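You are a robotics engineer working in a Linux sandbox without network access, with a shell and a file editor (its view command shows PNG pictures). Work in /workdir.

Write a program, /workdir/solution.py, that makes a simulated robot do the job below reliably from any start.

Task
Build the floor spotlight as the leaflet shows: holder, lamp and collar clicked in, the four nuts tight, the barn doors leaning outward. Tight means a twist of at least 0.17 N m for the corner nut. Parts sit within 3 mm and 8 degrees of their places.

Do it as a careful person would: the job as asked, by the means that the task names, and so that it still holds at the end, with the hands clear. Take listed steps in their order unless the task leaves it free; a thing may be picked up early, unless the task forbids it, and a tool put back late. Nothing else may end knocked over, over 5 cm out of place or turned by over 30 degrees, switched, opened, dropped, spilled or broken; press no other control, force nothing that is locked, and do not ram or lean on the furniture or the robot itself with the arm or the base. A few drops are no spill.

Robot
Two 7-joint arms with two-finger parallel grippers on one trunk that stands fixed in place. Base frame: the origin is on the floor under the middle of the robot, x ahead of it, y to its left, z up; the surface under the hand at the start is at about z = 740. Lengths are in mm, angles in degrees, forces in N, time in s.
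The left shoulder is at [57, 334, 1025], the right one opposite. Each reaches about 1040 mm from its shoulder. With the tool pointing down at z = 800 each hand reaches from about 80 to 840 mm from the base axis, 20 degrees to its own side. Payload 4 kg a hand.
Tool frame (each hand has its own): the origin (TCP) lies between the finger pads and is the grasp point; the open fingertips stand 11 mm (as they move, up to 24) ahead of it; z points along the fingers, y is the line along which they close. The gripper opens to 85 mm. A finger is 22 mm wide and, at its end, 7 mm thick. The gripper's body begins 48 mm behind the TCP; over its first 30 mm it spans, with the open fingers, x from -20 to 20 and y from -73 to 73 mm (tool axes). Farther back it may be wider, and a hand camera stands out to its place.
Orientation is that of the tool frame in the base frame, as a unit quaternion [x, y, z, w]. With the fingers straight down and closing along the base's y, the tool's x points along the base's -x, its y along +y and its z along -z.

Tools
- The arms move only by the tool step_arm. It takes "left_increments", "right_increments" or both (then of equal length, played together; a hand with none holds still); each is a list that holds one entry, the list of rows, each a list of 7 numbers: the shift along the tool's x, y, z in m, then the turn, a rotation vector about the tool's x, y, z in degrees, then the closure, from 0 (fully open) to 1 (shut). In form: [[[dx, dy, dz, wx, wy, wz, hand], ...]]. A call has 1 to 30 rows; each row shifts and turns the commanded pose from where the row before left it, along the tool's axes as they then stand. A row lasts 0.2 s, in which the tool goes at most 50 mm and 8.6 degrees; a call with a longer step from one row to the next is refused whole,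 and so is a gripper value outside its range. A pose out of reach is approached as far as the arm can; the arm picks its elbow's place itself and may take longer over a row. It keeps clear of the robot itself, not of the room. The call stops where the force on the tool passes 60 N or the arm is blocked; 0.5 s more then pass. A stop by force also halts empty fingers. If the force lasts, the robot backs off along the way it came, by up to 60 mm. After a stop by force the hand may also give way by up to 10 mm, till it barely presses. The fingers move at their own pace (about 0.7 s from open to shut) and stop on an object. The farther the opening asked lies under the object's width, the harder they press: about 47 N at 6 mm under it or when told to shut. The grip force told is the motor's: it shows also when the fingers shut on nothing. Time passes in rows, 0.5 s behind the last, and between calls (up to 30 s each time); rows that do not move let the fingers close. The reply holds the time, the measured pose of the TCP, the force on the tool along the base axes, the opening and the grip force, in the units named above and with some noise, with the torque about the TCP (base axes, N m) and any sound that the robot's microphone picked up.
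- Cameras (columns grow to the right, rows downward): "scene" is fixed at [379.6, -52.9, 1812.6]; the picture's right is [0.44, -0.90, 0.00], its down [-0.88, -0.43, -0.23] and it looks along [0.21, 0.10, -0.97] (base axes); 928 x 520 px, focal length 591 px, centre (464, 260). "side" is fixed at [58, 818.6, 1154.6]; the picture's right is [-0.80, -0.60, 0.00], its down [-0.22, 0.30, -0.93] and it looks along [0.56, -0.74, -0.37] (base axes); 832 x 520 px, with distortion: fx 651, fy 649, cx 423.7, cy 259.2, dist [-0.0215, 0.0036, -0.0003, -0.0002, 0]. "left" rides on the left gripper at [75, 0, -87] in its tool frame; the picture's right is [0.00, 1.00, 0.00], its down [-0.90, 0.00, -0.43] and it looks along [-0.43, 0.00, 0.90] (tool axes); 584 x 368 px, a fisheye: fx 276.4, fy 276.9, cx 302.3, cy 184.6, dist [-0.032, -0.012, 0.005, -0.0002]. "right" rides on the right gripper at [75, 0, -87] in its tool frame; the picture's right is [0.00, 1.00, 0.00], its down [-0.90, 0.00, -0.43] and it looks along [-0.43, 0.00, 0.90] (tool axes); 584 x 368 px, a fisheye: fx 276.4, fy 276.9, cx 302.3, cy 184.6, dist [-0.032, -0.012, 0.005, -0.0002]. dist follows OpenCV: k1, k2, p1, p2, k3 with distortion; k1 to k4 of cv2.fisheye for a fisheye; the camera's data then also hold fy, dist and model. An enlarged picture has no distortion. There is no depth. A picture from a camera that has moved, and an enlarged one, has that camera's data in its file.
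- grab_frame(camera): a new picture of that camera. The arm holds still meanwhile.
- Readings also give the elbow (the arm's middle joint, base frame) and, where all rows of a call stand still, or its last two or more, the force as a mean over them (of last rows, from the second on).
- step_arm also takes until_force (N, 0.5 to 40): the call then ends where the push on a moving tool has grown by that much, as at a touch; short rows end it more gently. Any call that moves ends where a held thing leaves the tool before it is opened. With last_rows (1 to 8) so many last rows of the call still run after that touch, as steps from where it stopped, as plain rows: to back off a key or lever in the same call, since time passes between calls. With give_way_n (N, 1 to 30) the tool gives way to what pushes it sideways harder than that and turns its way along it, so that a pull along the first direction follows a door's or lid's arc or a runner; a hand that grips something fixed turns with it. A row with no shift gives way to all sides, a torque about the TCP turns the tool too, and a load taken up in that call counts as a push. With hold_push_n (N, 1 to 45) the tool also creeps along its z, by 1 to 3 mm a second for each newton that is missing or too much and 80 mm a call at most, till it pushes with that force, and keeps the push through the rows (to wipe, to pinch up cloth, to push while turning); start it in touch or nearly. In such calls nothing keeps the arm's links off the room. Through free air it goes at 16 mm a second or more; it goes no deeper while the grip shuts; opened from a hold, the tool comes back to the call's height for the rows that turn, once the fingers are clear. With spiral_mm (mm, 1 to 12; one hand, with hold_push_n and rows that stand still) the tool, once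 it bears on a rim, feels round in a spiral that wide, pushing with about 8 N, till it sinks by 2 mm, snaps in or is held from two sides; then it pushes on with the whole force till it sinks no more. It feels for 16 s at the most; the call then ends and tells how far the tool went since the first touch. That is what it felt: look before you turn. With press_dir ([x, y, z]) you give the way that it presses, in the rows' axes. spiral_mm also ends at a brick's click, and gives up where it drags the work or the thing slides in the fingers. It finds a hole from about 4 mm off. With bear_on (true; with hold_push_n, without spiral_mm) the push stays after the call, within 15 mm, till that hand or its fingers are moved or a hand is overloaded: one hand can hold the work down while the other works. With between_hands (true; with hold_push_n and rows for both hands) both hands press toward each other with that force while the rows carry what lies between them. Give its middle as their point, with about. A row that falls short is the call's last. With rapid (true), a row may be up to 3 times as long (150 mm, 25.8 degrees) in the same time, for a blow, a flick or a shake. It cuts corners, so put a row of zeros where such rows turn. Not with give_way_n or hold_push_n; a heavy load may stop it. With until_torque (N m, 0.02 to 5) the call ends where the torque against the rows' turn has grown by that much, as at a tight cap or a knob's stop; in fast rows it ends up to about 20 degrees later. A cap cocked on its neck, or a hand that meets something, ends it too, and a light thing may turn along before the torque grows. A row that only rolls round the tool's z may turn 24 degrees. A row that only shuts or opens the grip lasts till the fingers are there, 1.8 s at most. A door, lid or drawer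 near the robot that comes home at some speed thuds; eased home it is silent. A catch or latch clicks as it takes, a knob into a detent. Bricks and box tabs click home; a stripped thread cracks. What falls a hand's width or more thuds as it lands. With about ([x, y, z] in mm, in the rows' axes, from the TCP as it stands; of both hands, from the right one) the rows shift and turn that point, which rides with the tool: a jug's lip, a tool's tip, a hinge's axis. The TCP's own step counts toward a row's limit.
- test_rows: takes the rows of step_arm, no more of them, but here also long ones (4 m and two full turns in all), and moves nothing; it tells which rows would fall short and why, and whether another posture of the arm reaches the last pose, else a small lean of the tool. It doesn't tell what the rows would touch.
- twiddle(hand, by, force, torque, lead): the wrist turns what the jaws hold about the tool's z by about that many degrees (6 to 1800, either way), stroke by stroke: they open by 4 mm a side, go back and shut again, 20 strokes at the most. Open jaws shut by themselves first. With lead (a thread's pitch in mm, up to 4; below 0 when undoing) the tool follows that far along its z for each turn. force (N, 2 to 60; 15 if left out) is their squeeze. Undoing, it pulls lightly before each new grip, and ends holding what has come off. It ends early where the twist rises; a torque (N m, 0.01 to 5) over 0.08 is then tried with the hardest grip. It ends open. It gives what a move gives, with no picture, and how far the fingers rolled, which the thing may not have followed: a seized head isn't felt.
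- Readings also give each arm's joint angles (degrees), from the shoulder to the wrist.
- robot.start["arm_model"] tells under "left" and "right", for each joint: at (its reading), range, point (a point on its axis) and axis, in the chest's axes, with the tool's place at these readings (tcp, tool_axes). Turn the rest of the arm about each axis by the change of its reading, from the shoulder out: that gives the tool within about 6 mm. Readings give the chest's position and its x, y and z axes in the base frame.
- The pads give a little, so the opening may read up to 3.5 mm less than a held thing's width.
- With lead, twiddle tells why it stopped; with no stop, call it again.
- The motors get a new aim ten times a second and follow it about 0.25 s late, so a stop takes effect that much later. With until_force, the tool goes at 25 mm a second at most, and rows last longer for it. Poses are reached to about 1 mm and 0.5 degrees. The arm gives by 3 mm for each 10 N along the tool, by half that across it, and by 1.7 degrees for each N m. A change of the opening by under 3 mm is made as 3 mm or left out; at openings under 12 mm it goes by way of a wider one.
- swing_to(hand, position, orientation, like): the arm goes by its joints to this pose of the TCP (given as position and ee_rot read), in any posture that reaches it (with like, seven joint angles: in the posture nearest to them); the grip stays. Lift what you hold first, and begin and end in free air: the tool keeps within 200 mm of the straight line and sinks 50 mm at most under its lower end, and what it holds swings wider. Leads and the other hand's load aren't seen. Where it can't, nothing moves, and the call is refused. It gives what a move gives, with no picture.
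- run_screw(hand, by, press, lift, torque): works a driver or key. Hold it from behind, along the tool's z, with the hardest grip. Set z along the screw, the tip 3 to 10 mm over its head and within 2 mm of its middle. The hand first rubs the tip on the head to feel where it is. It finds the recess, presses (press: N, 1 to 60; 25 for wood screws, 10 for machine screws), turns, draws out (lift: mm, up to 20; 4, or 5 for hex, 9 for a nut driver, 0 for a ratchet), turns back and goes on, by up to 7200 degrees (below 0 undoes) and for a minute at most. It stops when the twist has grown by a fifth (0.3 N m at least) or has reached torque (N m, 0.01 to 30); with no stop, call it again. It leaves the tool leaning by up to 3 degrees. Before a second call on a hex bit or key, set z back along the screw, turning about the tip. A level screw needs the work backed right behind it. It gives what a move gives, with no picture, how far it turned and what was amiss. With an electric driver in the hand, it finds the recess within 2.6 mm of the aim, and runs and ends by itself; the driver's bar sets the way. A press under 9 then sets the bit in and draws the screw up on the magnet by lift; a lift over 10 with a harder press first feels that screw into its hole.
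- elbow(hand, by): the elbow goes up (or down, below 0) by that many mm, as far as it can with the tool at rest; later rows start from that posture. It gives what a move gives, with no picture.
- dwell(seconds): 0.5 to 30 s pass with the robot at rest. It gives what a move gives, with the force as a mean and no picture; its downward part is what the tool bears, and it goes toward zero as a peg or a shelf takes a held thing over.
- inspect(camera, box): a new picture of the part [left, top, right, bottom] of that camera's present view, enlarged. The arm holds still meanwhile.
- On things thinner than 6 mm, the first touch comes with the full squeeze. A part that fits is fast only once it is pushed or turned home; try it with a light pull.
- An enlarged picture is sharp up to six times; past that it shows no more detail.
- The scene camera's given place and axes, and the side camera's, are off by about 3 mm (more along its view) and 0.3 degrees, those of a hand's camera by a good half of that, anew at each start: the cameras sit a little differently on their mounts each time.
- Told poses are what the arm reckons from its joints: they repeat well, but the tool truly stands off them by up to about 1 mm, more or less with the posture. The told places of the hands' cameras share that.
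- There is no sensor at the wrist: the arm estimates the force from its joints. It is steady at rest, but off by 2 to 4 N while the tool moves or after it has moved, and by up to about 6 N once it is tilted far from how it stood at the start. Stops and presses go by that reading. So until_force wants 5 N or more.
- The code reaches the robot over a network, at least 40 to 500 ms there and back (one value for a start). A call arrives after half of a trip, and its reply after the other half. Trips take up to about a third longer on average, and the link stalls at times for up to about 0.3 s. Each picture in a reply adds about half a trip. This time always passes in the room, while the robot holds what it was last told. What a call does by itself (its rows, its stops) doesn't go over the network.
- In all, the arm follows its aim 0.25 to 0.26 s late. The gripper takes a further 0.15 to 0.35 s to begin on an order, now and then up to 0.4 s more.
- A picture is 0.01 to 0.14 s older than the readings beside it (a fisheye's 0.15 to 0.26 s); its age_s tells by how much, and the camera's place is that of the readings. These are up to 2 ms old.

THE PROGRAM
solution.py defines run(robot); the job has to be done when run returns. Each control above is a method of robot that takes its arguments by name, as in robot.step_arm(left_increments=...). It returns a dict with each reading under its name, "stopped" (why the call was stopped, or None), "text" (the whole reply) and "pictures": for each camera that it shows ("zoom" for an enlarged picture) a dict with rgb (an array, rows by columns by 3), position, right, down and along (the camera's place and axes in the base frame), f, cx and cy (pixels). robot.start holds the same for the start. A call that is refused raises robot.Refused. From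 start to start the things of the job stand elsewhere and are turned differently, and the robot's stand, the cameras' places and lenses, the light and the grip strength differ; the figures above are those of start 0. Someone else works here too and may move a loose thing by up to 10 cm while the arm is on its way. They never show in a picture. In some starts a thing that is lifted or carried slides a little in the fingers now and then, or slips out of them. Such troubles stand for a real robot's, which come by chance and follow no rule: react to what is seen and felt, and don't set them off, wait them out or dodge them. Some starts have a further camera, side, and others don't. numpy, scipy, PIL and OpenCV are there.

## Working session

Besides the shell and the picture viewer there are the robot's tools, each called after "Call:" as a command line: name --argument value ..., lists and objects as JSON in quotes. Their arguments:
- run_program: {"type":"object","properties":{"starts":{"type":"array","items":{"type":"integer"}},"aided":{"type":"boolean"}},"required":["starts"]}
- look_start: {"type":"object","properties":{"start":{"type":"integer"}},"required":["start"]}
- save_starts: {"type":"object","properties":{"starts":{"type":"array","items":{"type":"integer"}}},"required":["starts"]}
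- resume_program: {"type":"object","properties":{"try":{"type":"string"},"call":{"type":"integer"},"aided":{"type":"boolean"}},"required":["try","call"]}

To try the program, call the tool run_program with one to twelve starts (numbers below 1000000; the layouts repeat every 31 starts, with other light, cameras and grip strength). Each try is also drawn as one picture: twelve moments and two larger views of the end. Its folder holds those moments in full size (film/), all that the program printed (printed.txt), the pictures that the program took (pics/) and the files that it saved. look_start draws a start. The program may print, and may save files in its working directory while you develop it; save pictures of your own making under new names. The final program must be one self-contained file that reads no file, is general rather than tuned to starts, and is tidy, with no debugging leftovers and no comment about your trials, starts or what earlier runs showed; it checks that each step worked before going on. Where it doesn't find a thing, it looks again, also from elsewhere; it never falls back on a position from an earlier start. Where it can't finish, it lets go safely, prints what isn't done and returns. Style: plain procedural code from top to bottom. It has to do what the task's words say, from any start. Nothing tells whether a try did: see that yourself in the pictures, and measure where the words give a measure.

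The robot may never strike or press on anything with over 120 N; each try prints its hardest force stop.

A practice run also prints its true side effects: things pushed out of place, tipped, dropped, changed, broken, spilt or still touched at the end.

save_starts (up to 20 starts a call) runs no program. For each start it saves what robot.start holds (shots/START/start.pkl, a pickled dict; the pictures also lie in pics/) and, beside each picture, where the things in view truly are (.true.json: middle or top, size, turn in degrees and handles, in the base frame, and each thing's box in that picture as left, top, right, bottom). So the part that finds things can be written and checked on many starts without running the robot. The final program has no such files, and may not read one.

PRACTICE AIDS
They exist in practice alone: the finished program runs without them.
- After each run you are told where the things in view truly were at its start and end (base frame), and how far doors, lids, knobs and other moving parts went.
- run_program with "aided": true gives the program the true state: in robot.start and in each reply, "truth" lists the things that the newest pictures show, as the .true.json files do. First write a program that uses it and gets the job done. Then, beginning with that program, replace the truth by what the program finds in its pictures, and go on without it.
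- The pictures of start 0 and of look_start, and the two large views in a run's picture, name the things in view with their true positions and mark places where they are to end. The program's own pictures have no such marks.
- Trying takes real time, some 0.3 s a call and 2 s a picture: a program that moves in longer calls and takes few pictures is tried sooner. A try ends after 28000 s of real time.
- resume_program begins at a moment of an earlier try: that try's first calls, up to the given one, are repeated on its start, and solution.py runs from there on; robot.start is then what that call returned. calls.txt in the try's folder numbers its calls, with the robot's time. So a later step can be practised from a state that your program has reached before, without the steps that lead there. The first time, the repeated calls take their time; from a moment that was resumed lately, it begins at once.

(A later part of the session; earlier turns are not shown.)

```bash
cd /workdir && cat dev/p7_move.py
```

```text
# ---------------------------------------------------------------- moving through free air

class Trouble(Exception):
    """An action did not go as planned."""


def held_by(hand):
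    return state["hold"] if state["hold"] and state["hold"]["hand"] == hand else None


def arm_points(hand):
    """Points on a hand and its forearm."""
    forearm = np.linspace(carry(tool(hand), -WRIST_TO_TCP * Z), reading(hand, "elbow"), 8)
    return np.vstack([carry(tool(hand), hand_points(hand_boxes(0, 85), 4)), *(forearm + 55 * way for way in (X, Y, Z, -X, -Y, -Z))])


def raised(hand, pose, height):
    """The pose lifted to the height, and drawn toward the shoulder as far as the reach demands."""
    inward = unit((state["shoulder"][hand] - pose[:3, 3]) * (1, 1, 0))
    poses = np.array([shift(*(inward * pull + Z * max(0, height - pose[2, 3]))) @ pose for pull in range(0, 200, 15)])
    reached = np.isfinite(strain(hand, poses))
    return poses[reached.argmax()] if reached.any() else None


def hazard(hand, path, points):
    """By how much the hand and its load lack room along the path. They may have less near its ends."""
    width, hold = float(reading(hand, "grip_width")), held_by(hand)
    boxes = hand_boxes(width, width)
    if hold:
        load = carry(inv(hold["grip"]["frame"]), SHAPES[hold["thing"]["kind"]]["points"])
        load = np.vstack([load, load * (1, -1, 1)])
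        boxes = np.vstack([boxes, np.float32([(load.min(0), load.max(0))])])
    corners, tall = hand_points(boxes, 2), points[points[:, 2] > TABLE + 60]
    gaps = np.array([min(room(pose, boxes, points), carry(pose, corners)[:, 2].min() - TABLE - 25, arm_room(hand, pose, tall)) for pose in path])
    gone = np.cumsum([0] + [46 * rows_between(a, b) for a, b in zip(path, path[1:])])
    wanted = np.minimum(20, np.minimum(gaps[0] - 1 + gone / 5, gaps[-1] - 1 + (gone[-1] - gone) / 5))
    return float((np.clip(wanted - gaps, 0, None) ** 2).sum())


def ways_between(hand, start, goal):
    """Ever higher ways from the start to the goal."""
    if rows_between(start, goal) < 4:
        yield straight(start, goal, 25)
    for height in range(int(min(start[2, 3], goal[2, 3])), 1150, 30):
        for back in (0, 80):
            first, last = (raised(hand, pose @ shift(z=-back), height) for pose in (start, goal))
            if first is not None and last is not None:
                yield straight(start, first, 30) + [first] + arc(hand, first, last) + [last] + straight(last, goal, 30)
    yield arc(hand, start, goal)


def travel(hand, goal):
    """Takes the hand to the goal by the lowest way that is clear of the things and of the other arm."""
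    start, without = state["aim"][hand], [state["hold"]["thing"]] if held_by(hand) else []
    points = np.float32(np.vstack([obstacles(start[:3, 3], without), obstacles(goal[:3, 3], without), arm_points(other_than(hand))]))
    least, best = np.inf, None
    for path in ways_between(hand, start, goal):
        lack = hazard(hand, [start] + path, points)
        if lack < least - 4:
            least, best = lack, path
        if least < 4:
            break
    if follow(hand, best)["stopped"]:
        raise Trouble("the arm was stopped on its way")
    if rows_between(tool(hand), goal, 15) > 1:
        swing(hand, goal)
    if rows_between(tool(hand), goal, 2) > 1:
        line(hand, goal)
    carry_along()


def carry_along():
    if state["hold"]:
        state["hold"]["thing"]["pose"] = tool(state["hold"]["hand"]) @ inv(state["hold"]["grip"]["frame"])


def park(hand):
    """Takes the arm out of the scene camera's view and out of the other arm's way."""
    pose = shift(197, 706 * SIDE[hand], 960) @ turn_z(180 + 70 * SIDE[hand]) @ DOWN
    if rows_between(tool(hand), pose) > 1:
        travel(hand, pose)
        call("elbow", hand=hand, by=200)
        state["aim"][hand] = tool(hand)


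def viewpoint(hand, pose, back=100):
    """A pose from which the hand sees what it is to grip at the given one."""
    for distance in range(back, 20, -15):
        view = raised(hand, pose @ shift(z=-distance), TABLE + 95)
        if view is not None:
            return view
    return pose @ shift(z=-30)


def vantage(point, distance):
    """The hand that best sees the point from above, and two poses, side by side, from which to look."""
    points, options = obstacles(point), []
    for hand in HANDS:
        outward = shift(*point) @ turn_z(heading(point - state["shoulder"][hand]))
        for lean in range(-10, 61, 10):
            for spin in (180, 135, 225):
                poses = np.array([outward @ turn_y(-lean) @ turn_x(roll) @ turn_z(spin) @ DOWN @ shift(z=-distance) for roll in (-14, 14)])
                crowded = any(room(pose, hand_boxes(0, 85), points) < 20 or arm_room(hand, pose, points) < 10 for pose in poses)
                options.append((strain(hand, poses).max() + abs(lean - 10) / 20 + abs(spin - 180) / 200 + 99 * crowded, hand, poses))
    return min(options, key=lambda option: option[0])[1:]


def witness_poses(hand, thing, drop):
    """Two poses from which the free hand sees the part in the other hand from different sides, leaving that room to go down by drop."""
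    centre, blockers, arm = centre_of(thing), blockers_of(thing), arm_points(other_than(hand))
    points = np.float32(np.vstack([obstacles(centre, [thing]), arm, arm - Z * drop / 2, arm - Z * drop]))
    marks = carry(thing["pose"], SHAPES[thing["kind"]]["skin"][:24])
    poses = np.array([shift(*centre) @ turn_z(yaw) @ turn_y(-lean) @ turn_z(spin) @ DOWN @ shift(z=-distance) for yaw in range(0, 360, 15)
                      for lean in (50, 65, 80) for spin in (180, 135, 225) for distance in (170, 240)])
    views = []
    for pose, cost in zip(poses, strain(hand, poses)):
        if cost < 1 and room(pose, hand_boxes(0, 85) * np.float32((1.15, 1.15, 1)), points) > 24 and arm_room(hand, pose, points) > 40:
            eye = (pose @ state["lenses"][hand]["mount"])[:3, 3]
            unseen = np.any([hidden(carry(inv(other), eye), carry(inv(other), marks), shape) for shape, other in blockers], 0).mean()
            cost += 4 * unseen + 8 * max(0, 0.45 - facing(thing, eye)) + norm(eye - centre) / 250 + SIDE[hand] * pose[1, 2] / 2
            views.append((cost, unit(eye - centre), pose))
    if not views:
        return []
    costs, rays, poses = map(np.array, zip(*views))
    joints = joints_for(hand, poses)
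    pairs = costs[:, None] + costs + 1 / (norm(np.cross(rays[:, None], rays)) + 0.02) + norm(joints[:, None] - joints) / 120
    return [poses[index] for index in sorted(np.unravel_index(pairs.argmin(), pairs.shape), key=lambda index: -costs[index])]


def press(hand, poses, force, **options):
    """Plays the poses while the hand presses straight down with that force."""
    return follow(hand, poses, hold_push_n=float(force), press_dir=(-tool(hand)[2, :3]).tolist(), **options)


def relieve(hand):
    """Raises the hand till it no longer presses down."""
    for _ in range(4):
        if reading(hand, "ft_force")[2] > 4:
            line(hand, shift(z=0.6 * reading(hand, "ft_force")[2]) @ state["aim"][hand])
```

```bash
cd /workdir && cat dev/p5_plan.py
```

```text
# ---------------------------------------------------------------- the hand and the room it needs

def tip_of(width):
    """How far the fingertips stand ahead of the TCP."""
    return float(np.interp(width, (0, 12, 25, 40, 60, 85), (24.1, 24.4, 24.1, 22.8, 19.3, 11.3)))


def opening_for(width):
    return float(np.clip(width + 8, 13, 85))


def hand_boxes(narrow, wide):
    """Low and high corners of boxes that hold the +y half of the hand at any opening from narrow to wide."""
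    tip, near, far = tip_of(narrow), narrow / 2, wide / 2
    return np.float32([((-11, near, tip - 37.5), (11, far + 7.5, tip)),
                       ((-8, near + 3, tip - 40), (8, far + 13.5, tip - 7)),
                       ((-15, near - 4, tip - 58), (15, far + 32, tip - 35)),
                       ((-22, -20, -105), (22, max(65, far + 33), tip - 49)),
                       ((-42, -20, -150), (42, 42, -76)),
                       ((30, -20, -120), (106, 20, -74)),
                       ((-61, -20, -110), (-37, 24, -64)),
                       ((-55, -20, -360), (55, 55, -128)),
                       ((0, -20, -205), (92, 42, -128))])


def hand_points(boxes, counts):
    """A lattice of points in each box of both halves of the hand."""
    points = np.vstack([np.stack(np.meshgrid(*np.linspace(low, high, counts).T), -1).reshape(-1, 3) for low, high in boxes])
    return np.vstack([points, points * (1, -1, 1)])


def room(pose, boxes, points):
    """The gap (mm, 25 at most) between the points and the hand at the pose, or on its way there along its z."""
    local = (points - np.float32(pose[:3, 3])) @ np.float32(pose[:3, :3])
    x, y, z = local[(local[:, 2] < 50) & (local[:, 2] > -380) & (np.abs(local[:, 1]) < 100)].T
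    low, high, y = boxes[:, 0, :, None], boxes[:, 1, :, None], np.abs(y)
    outside = np.maximum(np.maximum(low[:, 0] - x, x - high[:, 0]), np.maximum(low[:, 1] - y, y - high[:, 1]))
    return float(np.maximum(outside, z - high[:, 2]).min(initial=25))


def surface(kind):
    return np.vstack([SHAPES[kind]["points"], SHAPES[kind]["skin"]])


def obstacles(near, without=()):
    """Points on the known things: all of those near the point, and a share of those farther off."""
    points = np.vstack([np.empty((0, 3))] + [carry(thing["pose"], surface(thing["kind"])) for thing in state["things"]
                                             if not any(thing is other for other in without)])
    distance, share = norm(points - near), np.arange(len(points))
    return np.float32(points[(distance < 60) | (distance < 130) & (share % 3 == 0) | (points[:, 2] > TABLE + 35) & (share % 9 == 0)])


def arm_room(hand, pose, points):
    """The gap between the points and the forearm."""
    elbow = elbow_for(hand, pose)
    forearm = pose[:3, 3] - WRIST_TO_TCP * pose[:3, 2] - elbow
    part = np.clip((points - elbow) @ forearm / (forearm @ forearm), 0, 1)
    return norm(points - elbow - part[:, None] * forearm).min(initial=200) - 65


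# ---------------------------------------------------------------- ways to grip each part

def both_ends(low, high, dips):
    return [((0, 0, high), Y, -Z, dips), ((0, 0, low), Y, Z, dips)]


PANEL_PINCHES = [((x, 0, 79), Y, -Z, (12, 18)) for x in (-24, 0, 24)] \
    + [((side * 42.3, 0, 45), Y, -side * X, (18,)) for side in (-1, 1)] + [((0, 0, 39.5), Z, Y, (0.9,))]

# A pinch: a point, the line along which the fingers close, the way in, and how far past the point the pads may dip.
PINCHES = {
    "holder": both_ends(0, 24, (9, 14, 20)) + [((0, 0, 12), Y, X, (6, 11))],
    "reflector": both_ends(21.5, 30, (8, 12, 17)) + [((0, 0, 26), Y, X, (10,))],
    "ring": both_ends(3.8, 20, (9, 13, 18)) + [((0, 0, 12), Y, X, (10,))],
    "lens": both_ends(7, 19, (7, 10.5, 16)) + [((0, 0, 13), Y, X, (10,))],
    "nut": both_ends(4, 14, (7.4, 10, 13)) + [((0, 0, 9), Y, X, (6, 10))],
    "lamp": both_ends(0, 38, (12, 17)) + [((0, 0, z), Y, X, (3.5, 5.8)) for z in (-1, 30)]
    + [((0, y, 21.5), Z, X, (4.5,)) for y in (-6, -3, 0, 3, 6)],
    "louvred panel": PANEL_PINCHES,
    "plain panel": PANEL_PINCHES,
    "mount": [((0, 0, 13.7), Y, -Z, (5.1,))],
    "collar": both_ends(8, 24.6, (9, 15)) + [((side * 36, 0, 24.6), Y, -Z, (10,)) for side in (-1, 1)] + [((0, 0, 14), Y, X, (10,))],
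    "filter": [((0, -25.5, 24), across, -Z, (10, 15)) for across in (X, Y)]
    + [((0, 4, 2), X, way * Z, (1.3, 5)) for way in (-1, 1)],
    "leaf": [((0, 0.8, -11), X, way * BLADE_NORMAL, (1.8, 2.8, 4.2, 5.6, 9)) for way in (-1, 1)]
    + [((0, 0.8, -15.7), across, Z, (12,)) for across in (X, Y)]
    + [(BLADE * 44.6 + X * x, BLADE_NORMAL, -BLADE, (14, 22)) for x in (-20, 0, 20)]
    + [(BLADE * 29 + X * side * 31, BLADE_NORMAL, -side * X, (14, 22)) for side in (-1, 1)]
    + [(BLADE * 43.5, X, inward, (3, 6, 12)) for inward in (-BLADE, BLADE_NORMAL, -BLADE_NORMAL)],
}


def grip_at(kind, tip):
    """The grip that results with the middle of the fingertips at that frame of the part, or None."""
    points = carry(inv(tip), surface(kind))
    inside = np.minimum(11 - np.abs(points[:, 0]), np.minimum(-points[:, 2], points[:, 2] + 37.5))
    points, inside = points[inside > 0], inside[inside > 0]
    if not len(points):
        return None
    low, high = points[:, 1].min(), points[:, 1].max()
    centres, spreads = [], []
    for face in (low, high):
        weights = np.clip(inside / 2.5, 0, 1) * (np.abs(points[:, 1] - face) < 0.45)
        centres.append(np.average(points, 0, weights))
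        spreads.append(np.sqrt((weights @ norm(points - centres[-1]) ** 2 / weights.sum() + 0.5) * weights.max()))
        if weights.max() < (1 if kind == "leaf" and high - low > 36 else 0.36):
            return None
    width, skew = high - low, norm((centres[0] - centres[1])[::2])
    frame = tip @ shift(0, (low + high) / 2, -tip_of(width))
    if not 2 < width < 82.5 or skew > 2 + 0.3 * width or room(frame, hand_boxes(width + 1.2, opening_for(width)), surface(kind)) < 0.4:
        return None
    lever = norm(carry(tip, np.mean(centres, 0)) - SHAPES[kind]["skin"].mean(0))
    return {"frame": frame, "width": width, "cost": (2 + lever / 10) / min(spreads) + 8 * skew / (width + 5) + (0.4 if width > 78 else 0)}


def pinch_tips(kind):
    """Groups of like frames for the fingertips: at the part's pinches, and close above the table that a flat part lies on."""
    for point, across, inward, dips in PINCHES[kind]:
        pinch = shift(*point)
        pinch[:3, :3] = np.c_[np.cross(across, inward), across, inward]
        for lean in (0, 8, -8, 17, -17, 30, -30, 45, -45, 60, -60):
            for dip in dips:
                yield [pinch @ shift(aside, 0, dip - 11 * abs(np.sin(np.radians(lean)))) @ turn_y(lean) for aside in (0, 3, -3, 6, -6)]
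    for lie in KINDS[kind]["lies"] if kind in ("leaf", "lamp") else ():
        for yaw in range(0, 180, 10):
            for lean in (0, 20, -20, 35, -35, 48, -48, 58, -58):
                floor = inv(resting(kind, lie)) @ turn_z(yaw) @ shift(z=TABLE + 0.5 + 11 * abs(np.sin(np.radians(lean))))
                yield [floor @ shift(aside) @ DOWN @ turn_y(lean) for aside in range(-54, 55, 2)]


def grips_of(kind):
    """All the grips on a part: the tool's frame in the part's frame, the width, and a cost for a weak hold."""
    if kind not in state["grips"]:
        groups = [[grip for grip in (grip_at(kind, tip) for tip in tips) if grip] for tips in pinch_tips(kind)]
        grips = [min(group, key=lambda grip: round(grip["cost"], 1)) for group in groups if group]
        state["grips"][kind] = grips + [{**grip, "frame": grip["frame"] @ turn_z(180)} for grip in grips]
    return state["grips"][kind]


def vary_grips(kind):
    """Adds grips that lie a little off the known ones, for a part in a tight place."""
    grips = grips_of(kind)
    chance = np.random.default_rng(len(grips))
    tips = [grip["frame"] @ shift(*chance.normal((0, 0, tip_of(grip["width"])), (4, 0, 2))) @ turn(chance.normal(0, (4, 8, 6)))
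            for grip in chance.choice(grips, 1500)]
    grips += [{**grip, "cost": grip["cost"] + 2} for grip in (grip_at(kind, tip) for tip in tips) if grip]


def likes(kind):
    """The turns that leave a part looking the same."""
    return np.array([turn_z(yaw) for yaw in range(0, 360, 15)] if KINDS[kind]["round"] else symmetries(kind))


def boxes_for(grip):
    return hand_boxes(grip["width"], opening_for(grip["width"]))


def over_table(tools, grip):
    """How far the hand stays above the table at each of the poses."""
    boxes, up = boxes_for(grip), tools[..., 2, None, :3] * (1, 0, 1) - np.abs(tools[..., 2, None, :3]) * Y
    return np.minimum(boxes[:, 0] * up, boxes[:, 1] * up).sum(-1).min(-1) + tools[..., 2, 3] - TABLE


def efforts(hand, tools, grip, rise):
    """What it costs the arm to grip at each of the poses and to lift by rise; infinite where it cannot."""
    leans, costs = np.degrees(np.arccos(np.clip(-tools[..., 2, 2], -1, 1))), np.full(tools.shape[:-2], np.inf)
    reach = norm(tools[..., :3, 3] - WRIST_TO_TCP * tools[..., :3, 2] - state["shoulder"][hand])
    fits = (leans < 95) & (reach < UPPER_ARM + FOREARM) & (over_table(tools, grip) > -0.3)
    if fits.any():
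        poses = np.array([tools[fits], tools[fits] @ shift(z=-30), shift(z=rise) @ tools[fits]])
        costs[fits] = strain(hand, poses).max(0) + (leans[fits] / 50) ** 2
    return costs


def ways_to_hold(kind, poses, grips, without, rise, hands=HANDS):
    """For each hand and grip that can hold the part at one of the poses and lift it by rise, the best way, cheapest first."""
    poses, ways = np.array(poses), []
    points = obstacles(carry(poses[0], middle_of(SHAPES[kind])), without)
    tall = points[points[:, 2] > TABLE + 60]
    for index, grip in enumerate(grips):
        tools, gaps = poses @ grip["frame"], {}
        for hand in hands:
            costs, best = efforts(hand, tools, grip, rise), {"cost": np.inf}
            for at in np.argsort(costs):
                if costs[at] >= best["cost"] - 0.2:
                    break
                if at not in gaps:
                    gaps[at] = 25
                    for height in np.linspace(0, rise, 2 + int(rise // 25)) if tools[at, 2, 2] > -0.9995 else (0,):
                        if gaps[at] > 0.8:
                            gaps[at] = min(gaps[at], room(shift(z=height) @ tools[at], boxes_for(grip), points))
                if gaps[at] > 0.8 and costs[at] + 3 / gaps[at] < best["cost"] and arm_room(hand, tools[at], tall) > 0:
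                    best = {"cost": costs[at] + 3 / gaps[at], "hand": hand, "grip": grip, "index": index, "pose": poses[at], "gap": gaps[at]}
            ways += [best] if best["cost"] < np.inf else []
    return sorted(ways, key=price)


def price(way):
    return way["cost"] + way["grip"]["cost"]


# ---------------------------------------------------------------- getting a part from one grip into another

def other_than(hand):
    return HANDS[hand == "left"]


def hands_apart(first, second):
    """The gap between two hands with these grips on one part."""
    boxes = boxes_for(first), boxes_for(second)
    points = np.float32(np.vstack([hand_points(boxes[0][:3], 5), hand_points(boxes[0][3:], 4)]))
    relative = inv(first["frame"]) @ second["frame"]
    return min(room(relative, boxes[1][:2], points), room(relative, boxes[1][2:], points) - 8)


MEETING_TURNS = np.array([placed(turn(vector), (0, 0, 0)) for vector in Rotation.random(1500, 1).as_rotvec(degrees=True)])


def meeting(kind, giver, given, taken):
    """The cost and the pose of a part in the air at which both hands can have it in their grips."""
    taker, best = other_than(giver), (np.inf, None)
    for spot in state["meeting spots"]:
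        poses = shift(*spot) @ MEETING_TURNS @ shift(*-middle_of(SHAPES[kind]))
        tools = {giver: poses @ given["frame"], taker: poses @ taken["frame"]}
        costs = sum(np.maximum(strain(hand, tools[hand]), strain(hand, tools[hand] @ shift(z=-80)))
                    + np.where(tools[hand][:, 2, 2] < 0.1, 0.5 * (1 + SIDE[hand] * tools[hand][:, 1, 2]), np.inf) for hand in HANDS)
        costs[tools["right"][:, 1, 2] - tools["left"][:, 1, 2] < 0.8] = np.inf
        points = obstacles(spot)
        for at in np.argsort(costs)[:6]:
            if costs[at] < best[0] and all(room(tools[hand][at] @ shift(z=z), hand_boxes(0, 85), points) > 20 for hand in HANDS for z in (0, -80)):
                best = costs[at], poses[at]
    return best


def varied(ways, most):
    """The cheapest ways that differ from each other."""
    kept = []
    for way in ways:
        if len(kept) < most and all(way["hand"] != other["hand"] or rows_between(way["grip"]["frame"], other["grip"]["frame"], 4) > 2.4 for other in kept):
            kept.append(way)
    return kept


def handover(thing, firsts, seconds):
    """The cheapest passing of a part from one of the first ways to hold it to one of the second."""
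    kind = thing["kind"]
    pairs = [(price(first) + price(second), first, second, like)
             for first in firsts for second in seconds if first["hand"] != second["hand"] for like in likes(kind)[::2 if KINDS[kind]["round"] else 1]]
    best, tries = {"cost": np.inf}, 0
    for cost, first, second, like in sorted(pairs, key=lambda pair: pair[0]):
        taken = {**second["grip"], "frame": like @ second["grip"]["frame"]}
        if cost + 1 >= best["cost"] or tries > 60:
            break
        if angle_between(first["grip"]["frame"][:3, 2], taken["frame"][:3, 2]) > 55 and (gap := hands_apart(first["grip"], taken)) > 3:
            tries += 1
            strained, pose = meeting(kind, first["hand"], first["grip"], taken)
            if cost + strained + 6 / gap < best["cost"]:
                best = {"cost": cost + strained + 6 / gap, "first": first, "taken": taken, "meeting": pose}
    return best


# A place to set a part down on is planned this far above the table; the rest of the way is felt.
SHY = 3.0


def free_spots(kind, without):
    """Places on the table with room for the part and a hand, the roomiest first."""
    points = np.vstack([carry(thing["pose"], surface(thing["kind"])[::12]) for thing in state["things"]
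                        if not any(thing is other for other in without)])[:, :2]
    spots = [(x, y) for x in range(300, 800, 20) for y in range(-400, 700, 20)]
    spaces = [min(norm(points - spot).min(), cv2.pointPolygonTest(state["table"], spot, True)) - radius_of(SHAPES[kind]) for spot in spots]
    return [(spot, space) for spot, space in sorted(zip(spots, spaces), key=lambda item: -item[1]) if space > 12]


def relay(thing, firsts, seconds):
    """The cheapest way to set the part down where one of the second ways to hold it can take it up again."""
    kind, options, best = thing["kind"], [], {"cost": np.inf}
    lies = np.array([[resting(kind, turn_z(yaw) @ lie) @ like for like in likes(kind)]
                     for lie in KINDS[kind]["lies"] for yaw in np.arange(0, KINDS[kind]["yaws"] or 1, 30)])
    spots = free_spots(kind, [thing])[:240:3]
    if not spots or not seconds or "panel" in kind:
        return best
    poses = np.array([shift(*spot) @ lies for spot, _ in spots])
    after = np.min([efforts(way["hand"], poses @ way["grip"]["frame"], way["grip"], 40) + price(way) for way in seconds], 0)
    after = after.min(2, keepdims=True) + np.array([15 / min(space, 70) for _, space in spots])[:, None, None]
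    poses = shift(z=SHY) @ poses
    for first in firsts[:6]:
        costs = efforts(first["hand"], poses @ first["grip"]["frame"], first["grip"], 40) + after
        options += [(costs[at].min() + price(first), first, poses[at][costs[at] < costs[at].min() + 0.7])
                    for at in np.argsort(costs.min((1, 2)))[:8] if costs[at].min() < np.inf]
    for cost, first, places in sorted(options, key=lambda option: option[0]):
        if cost + 0.5 >= best["cost"]:
            break
        for way in ways_to_hold(kind, places, [first["grip"]], [thing], 40, [first["hand"]]):
            gap = next((again["gap"] for second in seconds for again in
                        ways_to_hold(kind, shift(z=-SHY) @ way["pose"] @ likes(kind), [second["grip"]], [thing], 40, [second["hand"]])), 0)
            if gap and cost + 3 / way["gap"] + 3 / gap < best["cost"]:
                best = {"cost": cost + 3 / way["gap"] + 3 / gap, "first": first, "down": way}
    return best


def route(thing, firsts, lasts):
    """How to get the part from one of the first ways to hold it into one of the last: straight, by way of the table,
    from hand to hand, or by two such changes."""
    kind, ends = thing["kind"], {(way["hand"], way["index"]): way for way in lasts}
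    routes = [{"cost": price(way) + price(ends[key]), "first": way, "last": ends[key]}
              for way in firsts if (key := (way["hand"], way["index"])) in ends] + [{"cost": np.inf}]
    firsts, seconds = varied(firsts, 24), varied(lasts, 24)
    for extra, planner in ((3, relay), (5, handover), (8, relay), (10, handover)):
        if firsts and lasts and min(option["cost"] for option in routes) > extra + 3:
            seconds = go_betweens(thing, seconds) if extra == 8 else seconds
            option = planner(thing, firsts, seconds)
            routes.append({**option, "cost": option["cost"] + extra + 2 * thing.get(planner.__name__, 0)})
    return min(routes, key=lambda option: option["cost"])


def go_betweens(thing, lasts):
    """Ways to hold the part from which the other hand can take it in one of the last ways."""
    ways = [{"hand": hand, "grip": grip, "cost": 0} for grip in sorted(grips_of(thing["kind"]), key=lambda grip: grip["cost"])
            for hand in {other_than(way["hand"]) for way in lasts}]
    onward = [(way, handover(thing, [way], lasts[:6])["cost"]) for way in varied(ways, 60)]
    return sorted([{**way, "cost": cost - way["grip"]["cost"]} for way, cost in onward if cost < np.inf], key=price)
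```

```bash
cd /workdir && cat dev/p8_job.py
```

```text
# ---------------------------------------------------------------- knowing where things are

def loose(kind):
    return [thing for thing in of_kind(kind) if "seat" not in thing]


def forget(thing):
    state["things"] = [other for other in state["things"] if other is not thing]


def lose(thing):
    """Notes that the thing has to be sought, beginning where it was."""
    forget(thing)
    state["lost at"] = np.append(centre_of(thing)[:2], TABLE)
    raise Trouble("the %s is not where it was" % thing["kind"])


def survey():
    """Seeks what is missing in the scene camera's pictures."""
    for hand in HANDS:
        park(hand)
    pictures, known = scene_tiles(), len(state["things"])
    read_table(pictures, plan_view(pictures, (-50, -750), (1100, 1150), 1.5))
    for thing in state["things"][known:]:
        thing.update(survey=state["readings"]["time"], unsure=known > 0 or thing.get("unsure") or thing["kind"] in ("leaf", "lamp"))
    return pictures


def study(point, half):
    """Seeks what is missing within half (mm) of the point, with a hand's camera and from two sides."""
    hand, poses = vantage(point, 1.8 * half)
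    park(other_than(hand))
    set_grip(hand, 85)
    pictures, views, known = [], [], len(state["things"])
    for pose in poses:
        travel(hand, pose)
        pictures.append(look(hand, point, half))
        views.append(plan_view(pictures[-1:], point[:2] - half, point[:2] + half, 1.0))
        views[-1]["image"][silhouette(*hand_solid(hand), views[-1])] = 0
    read_close_up(pictures, views)
    for thing in state["things"][known:]:
        thing["unsure"] = norm((centre_of(thing) - point)[:2]) > half - radius_of(SHAPES[thing["kind"]]) > 30


def make_sure(thing):
    """Finds a doubtful thing anew from nearby, or notes that it is none."""
    count, place = len(of_kind(thing["kind"])), centre_of(thing)
    forget(thing)
    study(np.append(place[:2], TABLE + 10), 100)
    if len(of_kind(thing["kind"])) < count:
        state["refuted"].append((thing["kind"], thing["pose"][:3, 3]))
        lose(thing)


def seek(kind):
    """Looks for a loose part of that kind: from above, then all over the table from nearby."""
    survey()
    low, high = state["table"].min(0), state["table"].max(0)
    for y in np.arange(high[1] - 130, low[1], -200):
        for x in np.arange(low[0] + 130, high[0], 200):
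            if not loose(kind) and cv2.pointPolygonTest(state["table"], (x, y), True) > -30:
                study(np.array([x, y, TABLE]), 150)
    if not loose(kind):
        state["refuted"], state["troubles"] = [], state["troubles"] + 3
        raise Trouble("no %s is to be seen" % kind)


def find_chassis():
    """Finds the chassis, and its front by the label. What is built on it goes along."""
    if "chassis" in state:
        move(state["chassis"], shift(x=5000) @ state["chassis"]["pose"])
        state["things"] = [thing for thing in state["things"] if thing is not state["chassis"]]
    for _ in range(3):
        pictures = survey()
        for chassis in of_kind("chassis"):
            chassis["pose"] = max((chassis["pose"] @ like for like in likes("chassis")),
                                  key=lambda pose: sum(lettering(picture, pose) for picture in pictures))
            if "chassis" in state:
                move(state["chassis"], chassis["pose"])
            else:
                state["things"].append({"kind": "studs", "pose": chassis["pose"], "seat": np.eye(4)})
            chassis["seat"], state["chassis"] = np.eye(4), chassis
            return
    raise Trouble("the chassis is not to be seen")


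def enough(score):
    """Whether so many of a thing's edges show that it is there. Less will do each time a step has gone wrong."""
    return score > 0.38 * 0.9 ** state["troubles"]


def settle(thing, pose):
    """Sets a thing to its pose as seen from nearby. The scene camera's error, thus known, is taken off what it saw with it."""
    survey_time, error = thing.pop("survey", None), pose[:3, 3] - thing["pose"][:3, 3]
    for other in state["things"]:
        if other.get("survey", -1) == survey_time and angle_between(pose[2, :3], thing["pose"][2, :3]) < 1:
            move(other, shift(*error[:2]) @ other["pose"])
    thing["pose"] = pose


def play_of(thing):
    """How far off a thing's pose may be: little in height and tilt if it lies flat or stands upright."""
    flat = min(angle_between(thing["pose"][2, :3], lie[2, :3]) for lie in (*KINDS[thing["kind"]]["lies"], np.eye(4))) < 3
    return (2, 2, 1, 0.3, 0.3, 3) if flat and thing["kind"] != "mount" else (2, 2, 2, 3, 3, 3)


def refine(hand, thing):
    """Looks at a thing and its neighbours from where the hand is, and corrects their poses."""
    half = radius_of(SHAPES[thing["kind"]]) + 45
    picture = look(hand, centre_of(thing), half)
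    pose, score = locate(thing, [picture], 14, play_of(thing))
    if not enough(score):
        lose(thing)
    settle(thing, pose)
    for other in state["things"]:
        if "survey" in other and "seat" not in other and other["kind"] != "leaflet" \
                and norm(centre_of(other) - centre_of(thing)) < half + radius_of(SHAPES[other["kind"]]) / 2:
            pose, score = locate(other, [picture], 6, play_of(other), swivel=2)
            if score > 0.45:
                other["pose"] = pose
                del other["survey"]


def refine_assembly(hand):
    """Looks at what is built from where the hand is, and corrects its pose: by the mount, once that hides the chassis."""
    picture, play = look(hand, carry(state["chassis"]["pose"], Z * 90), 105), (2, 2, 0.7, 0.15, 0.15, 2)
    for marker in [mount for mount in of_kind("mount") if "seat" in mount] + [state["chassis"]]:
        pose, score = locate(marker, [picture], 14, play, swivel=3)
        if score < 0.5:
            farther, better = locate(marker, [picture], 30, play, swivel=18)
            pose, score = (farther, better) if better > score + 0.08 else (pose, score)
        if enough(score):
            state["chassis"].pop("survey", None)
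            return move(state["chassis"], pose @ inv(marker["pose"]) @ state["chassis"]["pose"])
    find_chassis()
    raise Trouble("the chassis is not where it was")


def seat_of(step):
    host = of_kind(step["host"])[0]
    return host["pose"] @ inv(host["seat"]) @ step["seat"]


# ---------------------------------------------------------------- taking and passing on

def slide_axes(hand):
    """The ways in which a part can slide in the fingers, and the axis about which it can turn there."""
    return tool(hand)[:3, (2, 0, 1)]


def gripped(hand, grip):
    return max(0.9, grip["width"] - 5) < reading(hand, "grip_width") < grip["width"] + 3


def check_hold():
    """Makes sure that the part is still in the hand, and measures how it sits there."""
    hold = state["hold"]
    hand, thing, grip = hold["hand"], hold["thing"], hold["grip"]
    carry_along()
    if not gripped(hand, grip):
        raise Trouble("the %s has slipped" % thing["kind"])
    if facing(thing, (tool(hand) @ state["lenses"][hand]["mount"])[:3, 3]) < 0.25:
        return
    picture, firm = look(hand, centre_of(thing), radius_of(SHAPES[thing["kind"]]) + 12), grip["cost"] < 1.5
    play = (1, 1, 0.25, 0.7, 0.7, 3) if firm else (1.5, 1.5, 1, 4, 2, 4)
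    sights = [locate(thing, [picture], 5, play, slide_axes(hand), 9)]
    for twist in () if sights[0][1] > (0.55 if firm else 0.65) else (0,) if firm else (0, 10, -10):
        thing["pose"] = tool(hand) @ turn_z(twist) @ inv(grip["frame"])
        pose, score = locate(thing, [picture], 15, np.maximum(play, (2, 2, 0, 0, 0, 5)), slide_axes(hand), 35)
        sights.append((pose, score - (0.15 if firm else 0.05)))
    thing["pose"], score = max(sights, key=lambda sight: sight[1])
    hold["grip"] = {**grip, "frame": inv(thing["pose"]) @ tool(hand)}
    if not enough(score + 0.03):
        put_aside()
        raise Trouble("the %s sits badly in the hand" % thing["kind"])


def close_on(hand, thing, grip):
    """Goes in from a little way off and grips the thing. For a shallow grip the fingertips ride on the table."""
    goal = thing["pose"] @ grip["frame"]
    if over_table(goal, grip) < 1.2:
        goal = shift(z=-0.6 - over_table(goal, grip)) @ goal
    line(hand, goal, 5, until_force=8)
    if norm(tool(hand)[:3, 3] - goal[:3, 3]) < 3:
        set_grip(hand, 0)
        if gripped(hand, grip):
            frame = inv(thing["pose"]) @ tool(hand)
            frame = frame @ shift(y=carry(inv(frame), grip["frame"][:3, 3])[1])
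            return {"hand": hand, "thing": thing, "grip": {**grip, "frame": frame}, "origin": thing["pose"]}
    open_and_leave(hand, grip)
    thing.update(views=[], unsure=True)
    grip["cost"] += 2
    raise Trouble("the %s could not be gripped" % thing["kind"])


def open_and_leave(hand, grip, back=35):
    set_grip(hand, opening_for(min(grip["width"], reading(hand, "grip_width") + 1)))
    line(hand, state["aim"][hand] @ shift(z=-back), 12)


def lift_for(thing):
    """How far a part has to rise to be free of what holds it."""
    place = carry(inv(state["chassis"]["pose"]) @ thing["pose"], SHAPES[thing["kind"]]["points"])
    return max(40, 140 - place[:, 2].min()) if np.abs(place[:, :2].mean(0)).max() < 56 else 40


def pick_up(thing, way):
    hand, grip, thing["pose"] = way["hand"], way["grip"], way["pose"]
    set_grip(hand, opening_for(grip["width"]))
    travel(hand, thing["pose"] @ grip["frame"] @ shift(z=-30))
    picture = look(hand, centre_of(thing), radius_of(SHAPES[thing["kind"]]) + 15)
    pose, score = locate(thing, [picture], 3, (0.7, 0.7, 0.4, 0.4, 0.4, 1), swivel=0)
    if not enough(score + 0.05):
        lose(thing)
    thing["pose"], lift = pose, lift_for(thing)
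    line(hand, pose @ grip["frame"] @ shift(z=-24))
    state["hold"] = close_on(hand, thing, grip)
    line(hand, shift(z=lift) @ state["aim"][hand], 10)
    check_hold()


def pass_over(plan):
    hold, grip = state["hold"], plan["taken"]
    giver, taker, thing = hold["hand"], other_than(hold["hand"]), hold["thing"]
    travel(giver, plan["meeting"] @ hold["grip"]["frame"])
    check_hold()
    set_grip(taker, 60)
    travel(taker, thing["pose"] @ grip["frame"] @ shift(z=-80))
    picture = look(taker, centre_of(thing), radius_of(SHAPES[thing["kind"]]) + 15)
    thing["pose"] = locate(thing, [picture], 5, (1.5, 1.5, 1.5, 1, 1, 3), slide_axes(giver))[0]
    set_grip(taker, opening_for(grip["width"]))
    line(taker, thing["pose"] @ grip["frame"] @ shift(z=-28), 20)
    state["hold"] = {**close_on(taker, thing, grip), "origin": hold["origin"]}
    thing["handover"] = thing.get("handover", 0) + 1
    open_and_leave(giver, hold["grip"], 80)
    park(giver)
    check_hold()


def lower_and_let_go(goal):
    """Lowers the part in the hand till it bears on something, and leaves it there."""
    hold = state["hold"]
    line(hold["hand"], goal, 5, until_force=6)
    carry_along()
    hold["thing"].update(views=[], unsure=hold["thing"]["kind"] in ("leaf", "lamp"))
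    state["hold"] = None
    open_and_leave(hold["hand"], hold["grip"])


def set_down(way):
    hold = state["hold"]
    hand, thing = hold["hand"], hold["thing"]
    travel(hand, shift(z=40) @ way["pose"] @ hold["grip"]["frame"])
    lower_and_let_go(shift(z=-2 * SHY) @ way["pose"] @ hold["grip"]["frame"])
    thing.update(pose=shift(z=-SHY) @ way["pose"], relay=thing.get("relay", 0) + 1)


def put_aside():
    """Sets the part in the hand down: where it was taken from, else on a free place."""
    hold = state["hold"]
    thing, kind = hold["thing"], hold["thing"]["kind"]
    spots = [spot for spot, _ in free_spots(kind, [thing])[:200:5]]
    options = [[shift(*spot) @ resting(kind, turn_z(yaw) @ placed(lie, (0, 0, 0))) for lie in lies for yaw in range(0, 360, 30)]
               for lies in (KINDS[kind]["lies"], [thing["pose"]]) for spot in spots]
    for poses in [[hold["origin"]]] + options:
        for way in ways_to_hold(kind, shift(z=SHY) @ poses, [hold["grip"]], [thing], 40, [hold["hand"]]):
            return set_down(way)
    lower_and_let_go(shift(z=TABLE - tool(hold["hand"])[2, 3]) @ state["aim"][hold["hand"]])
```

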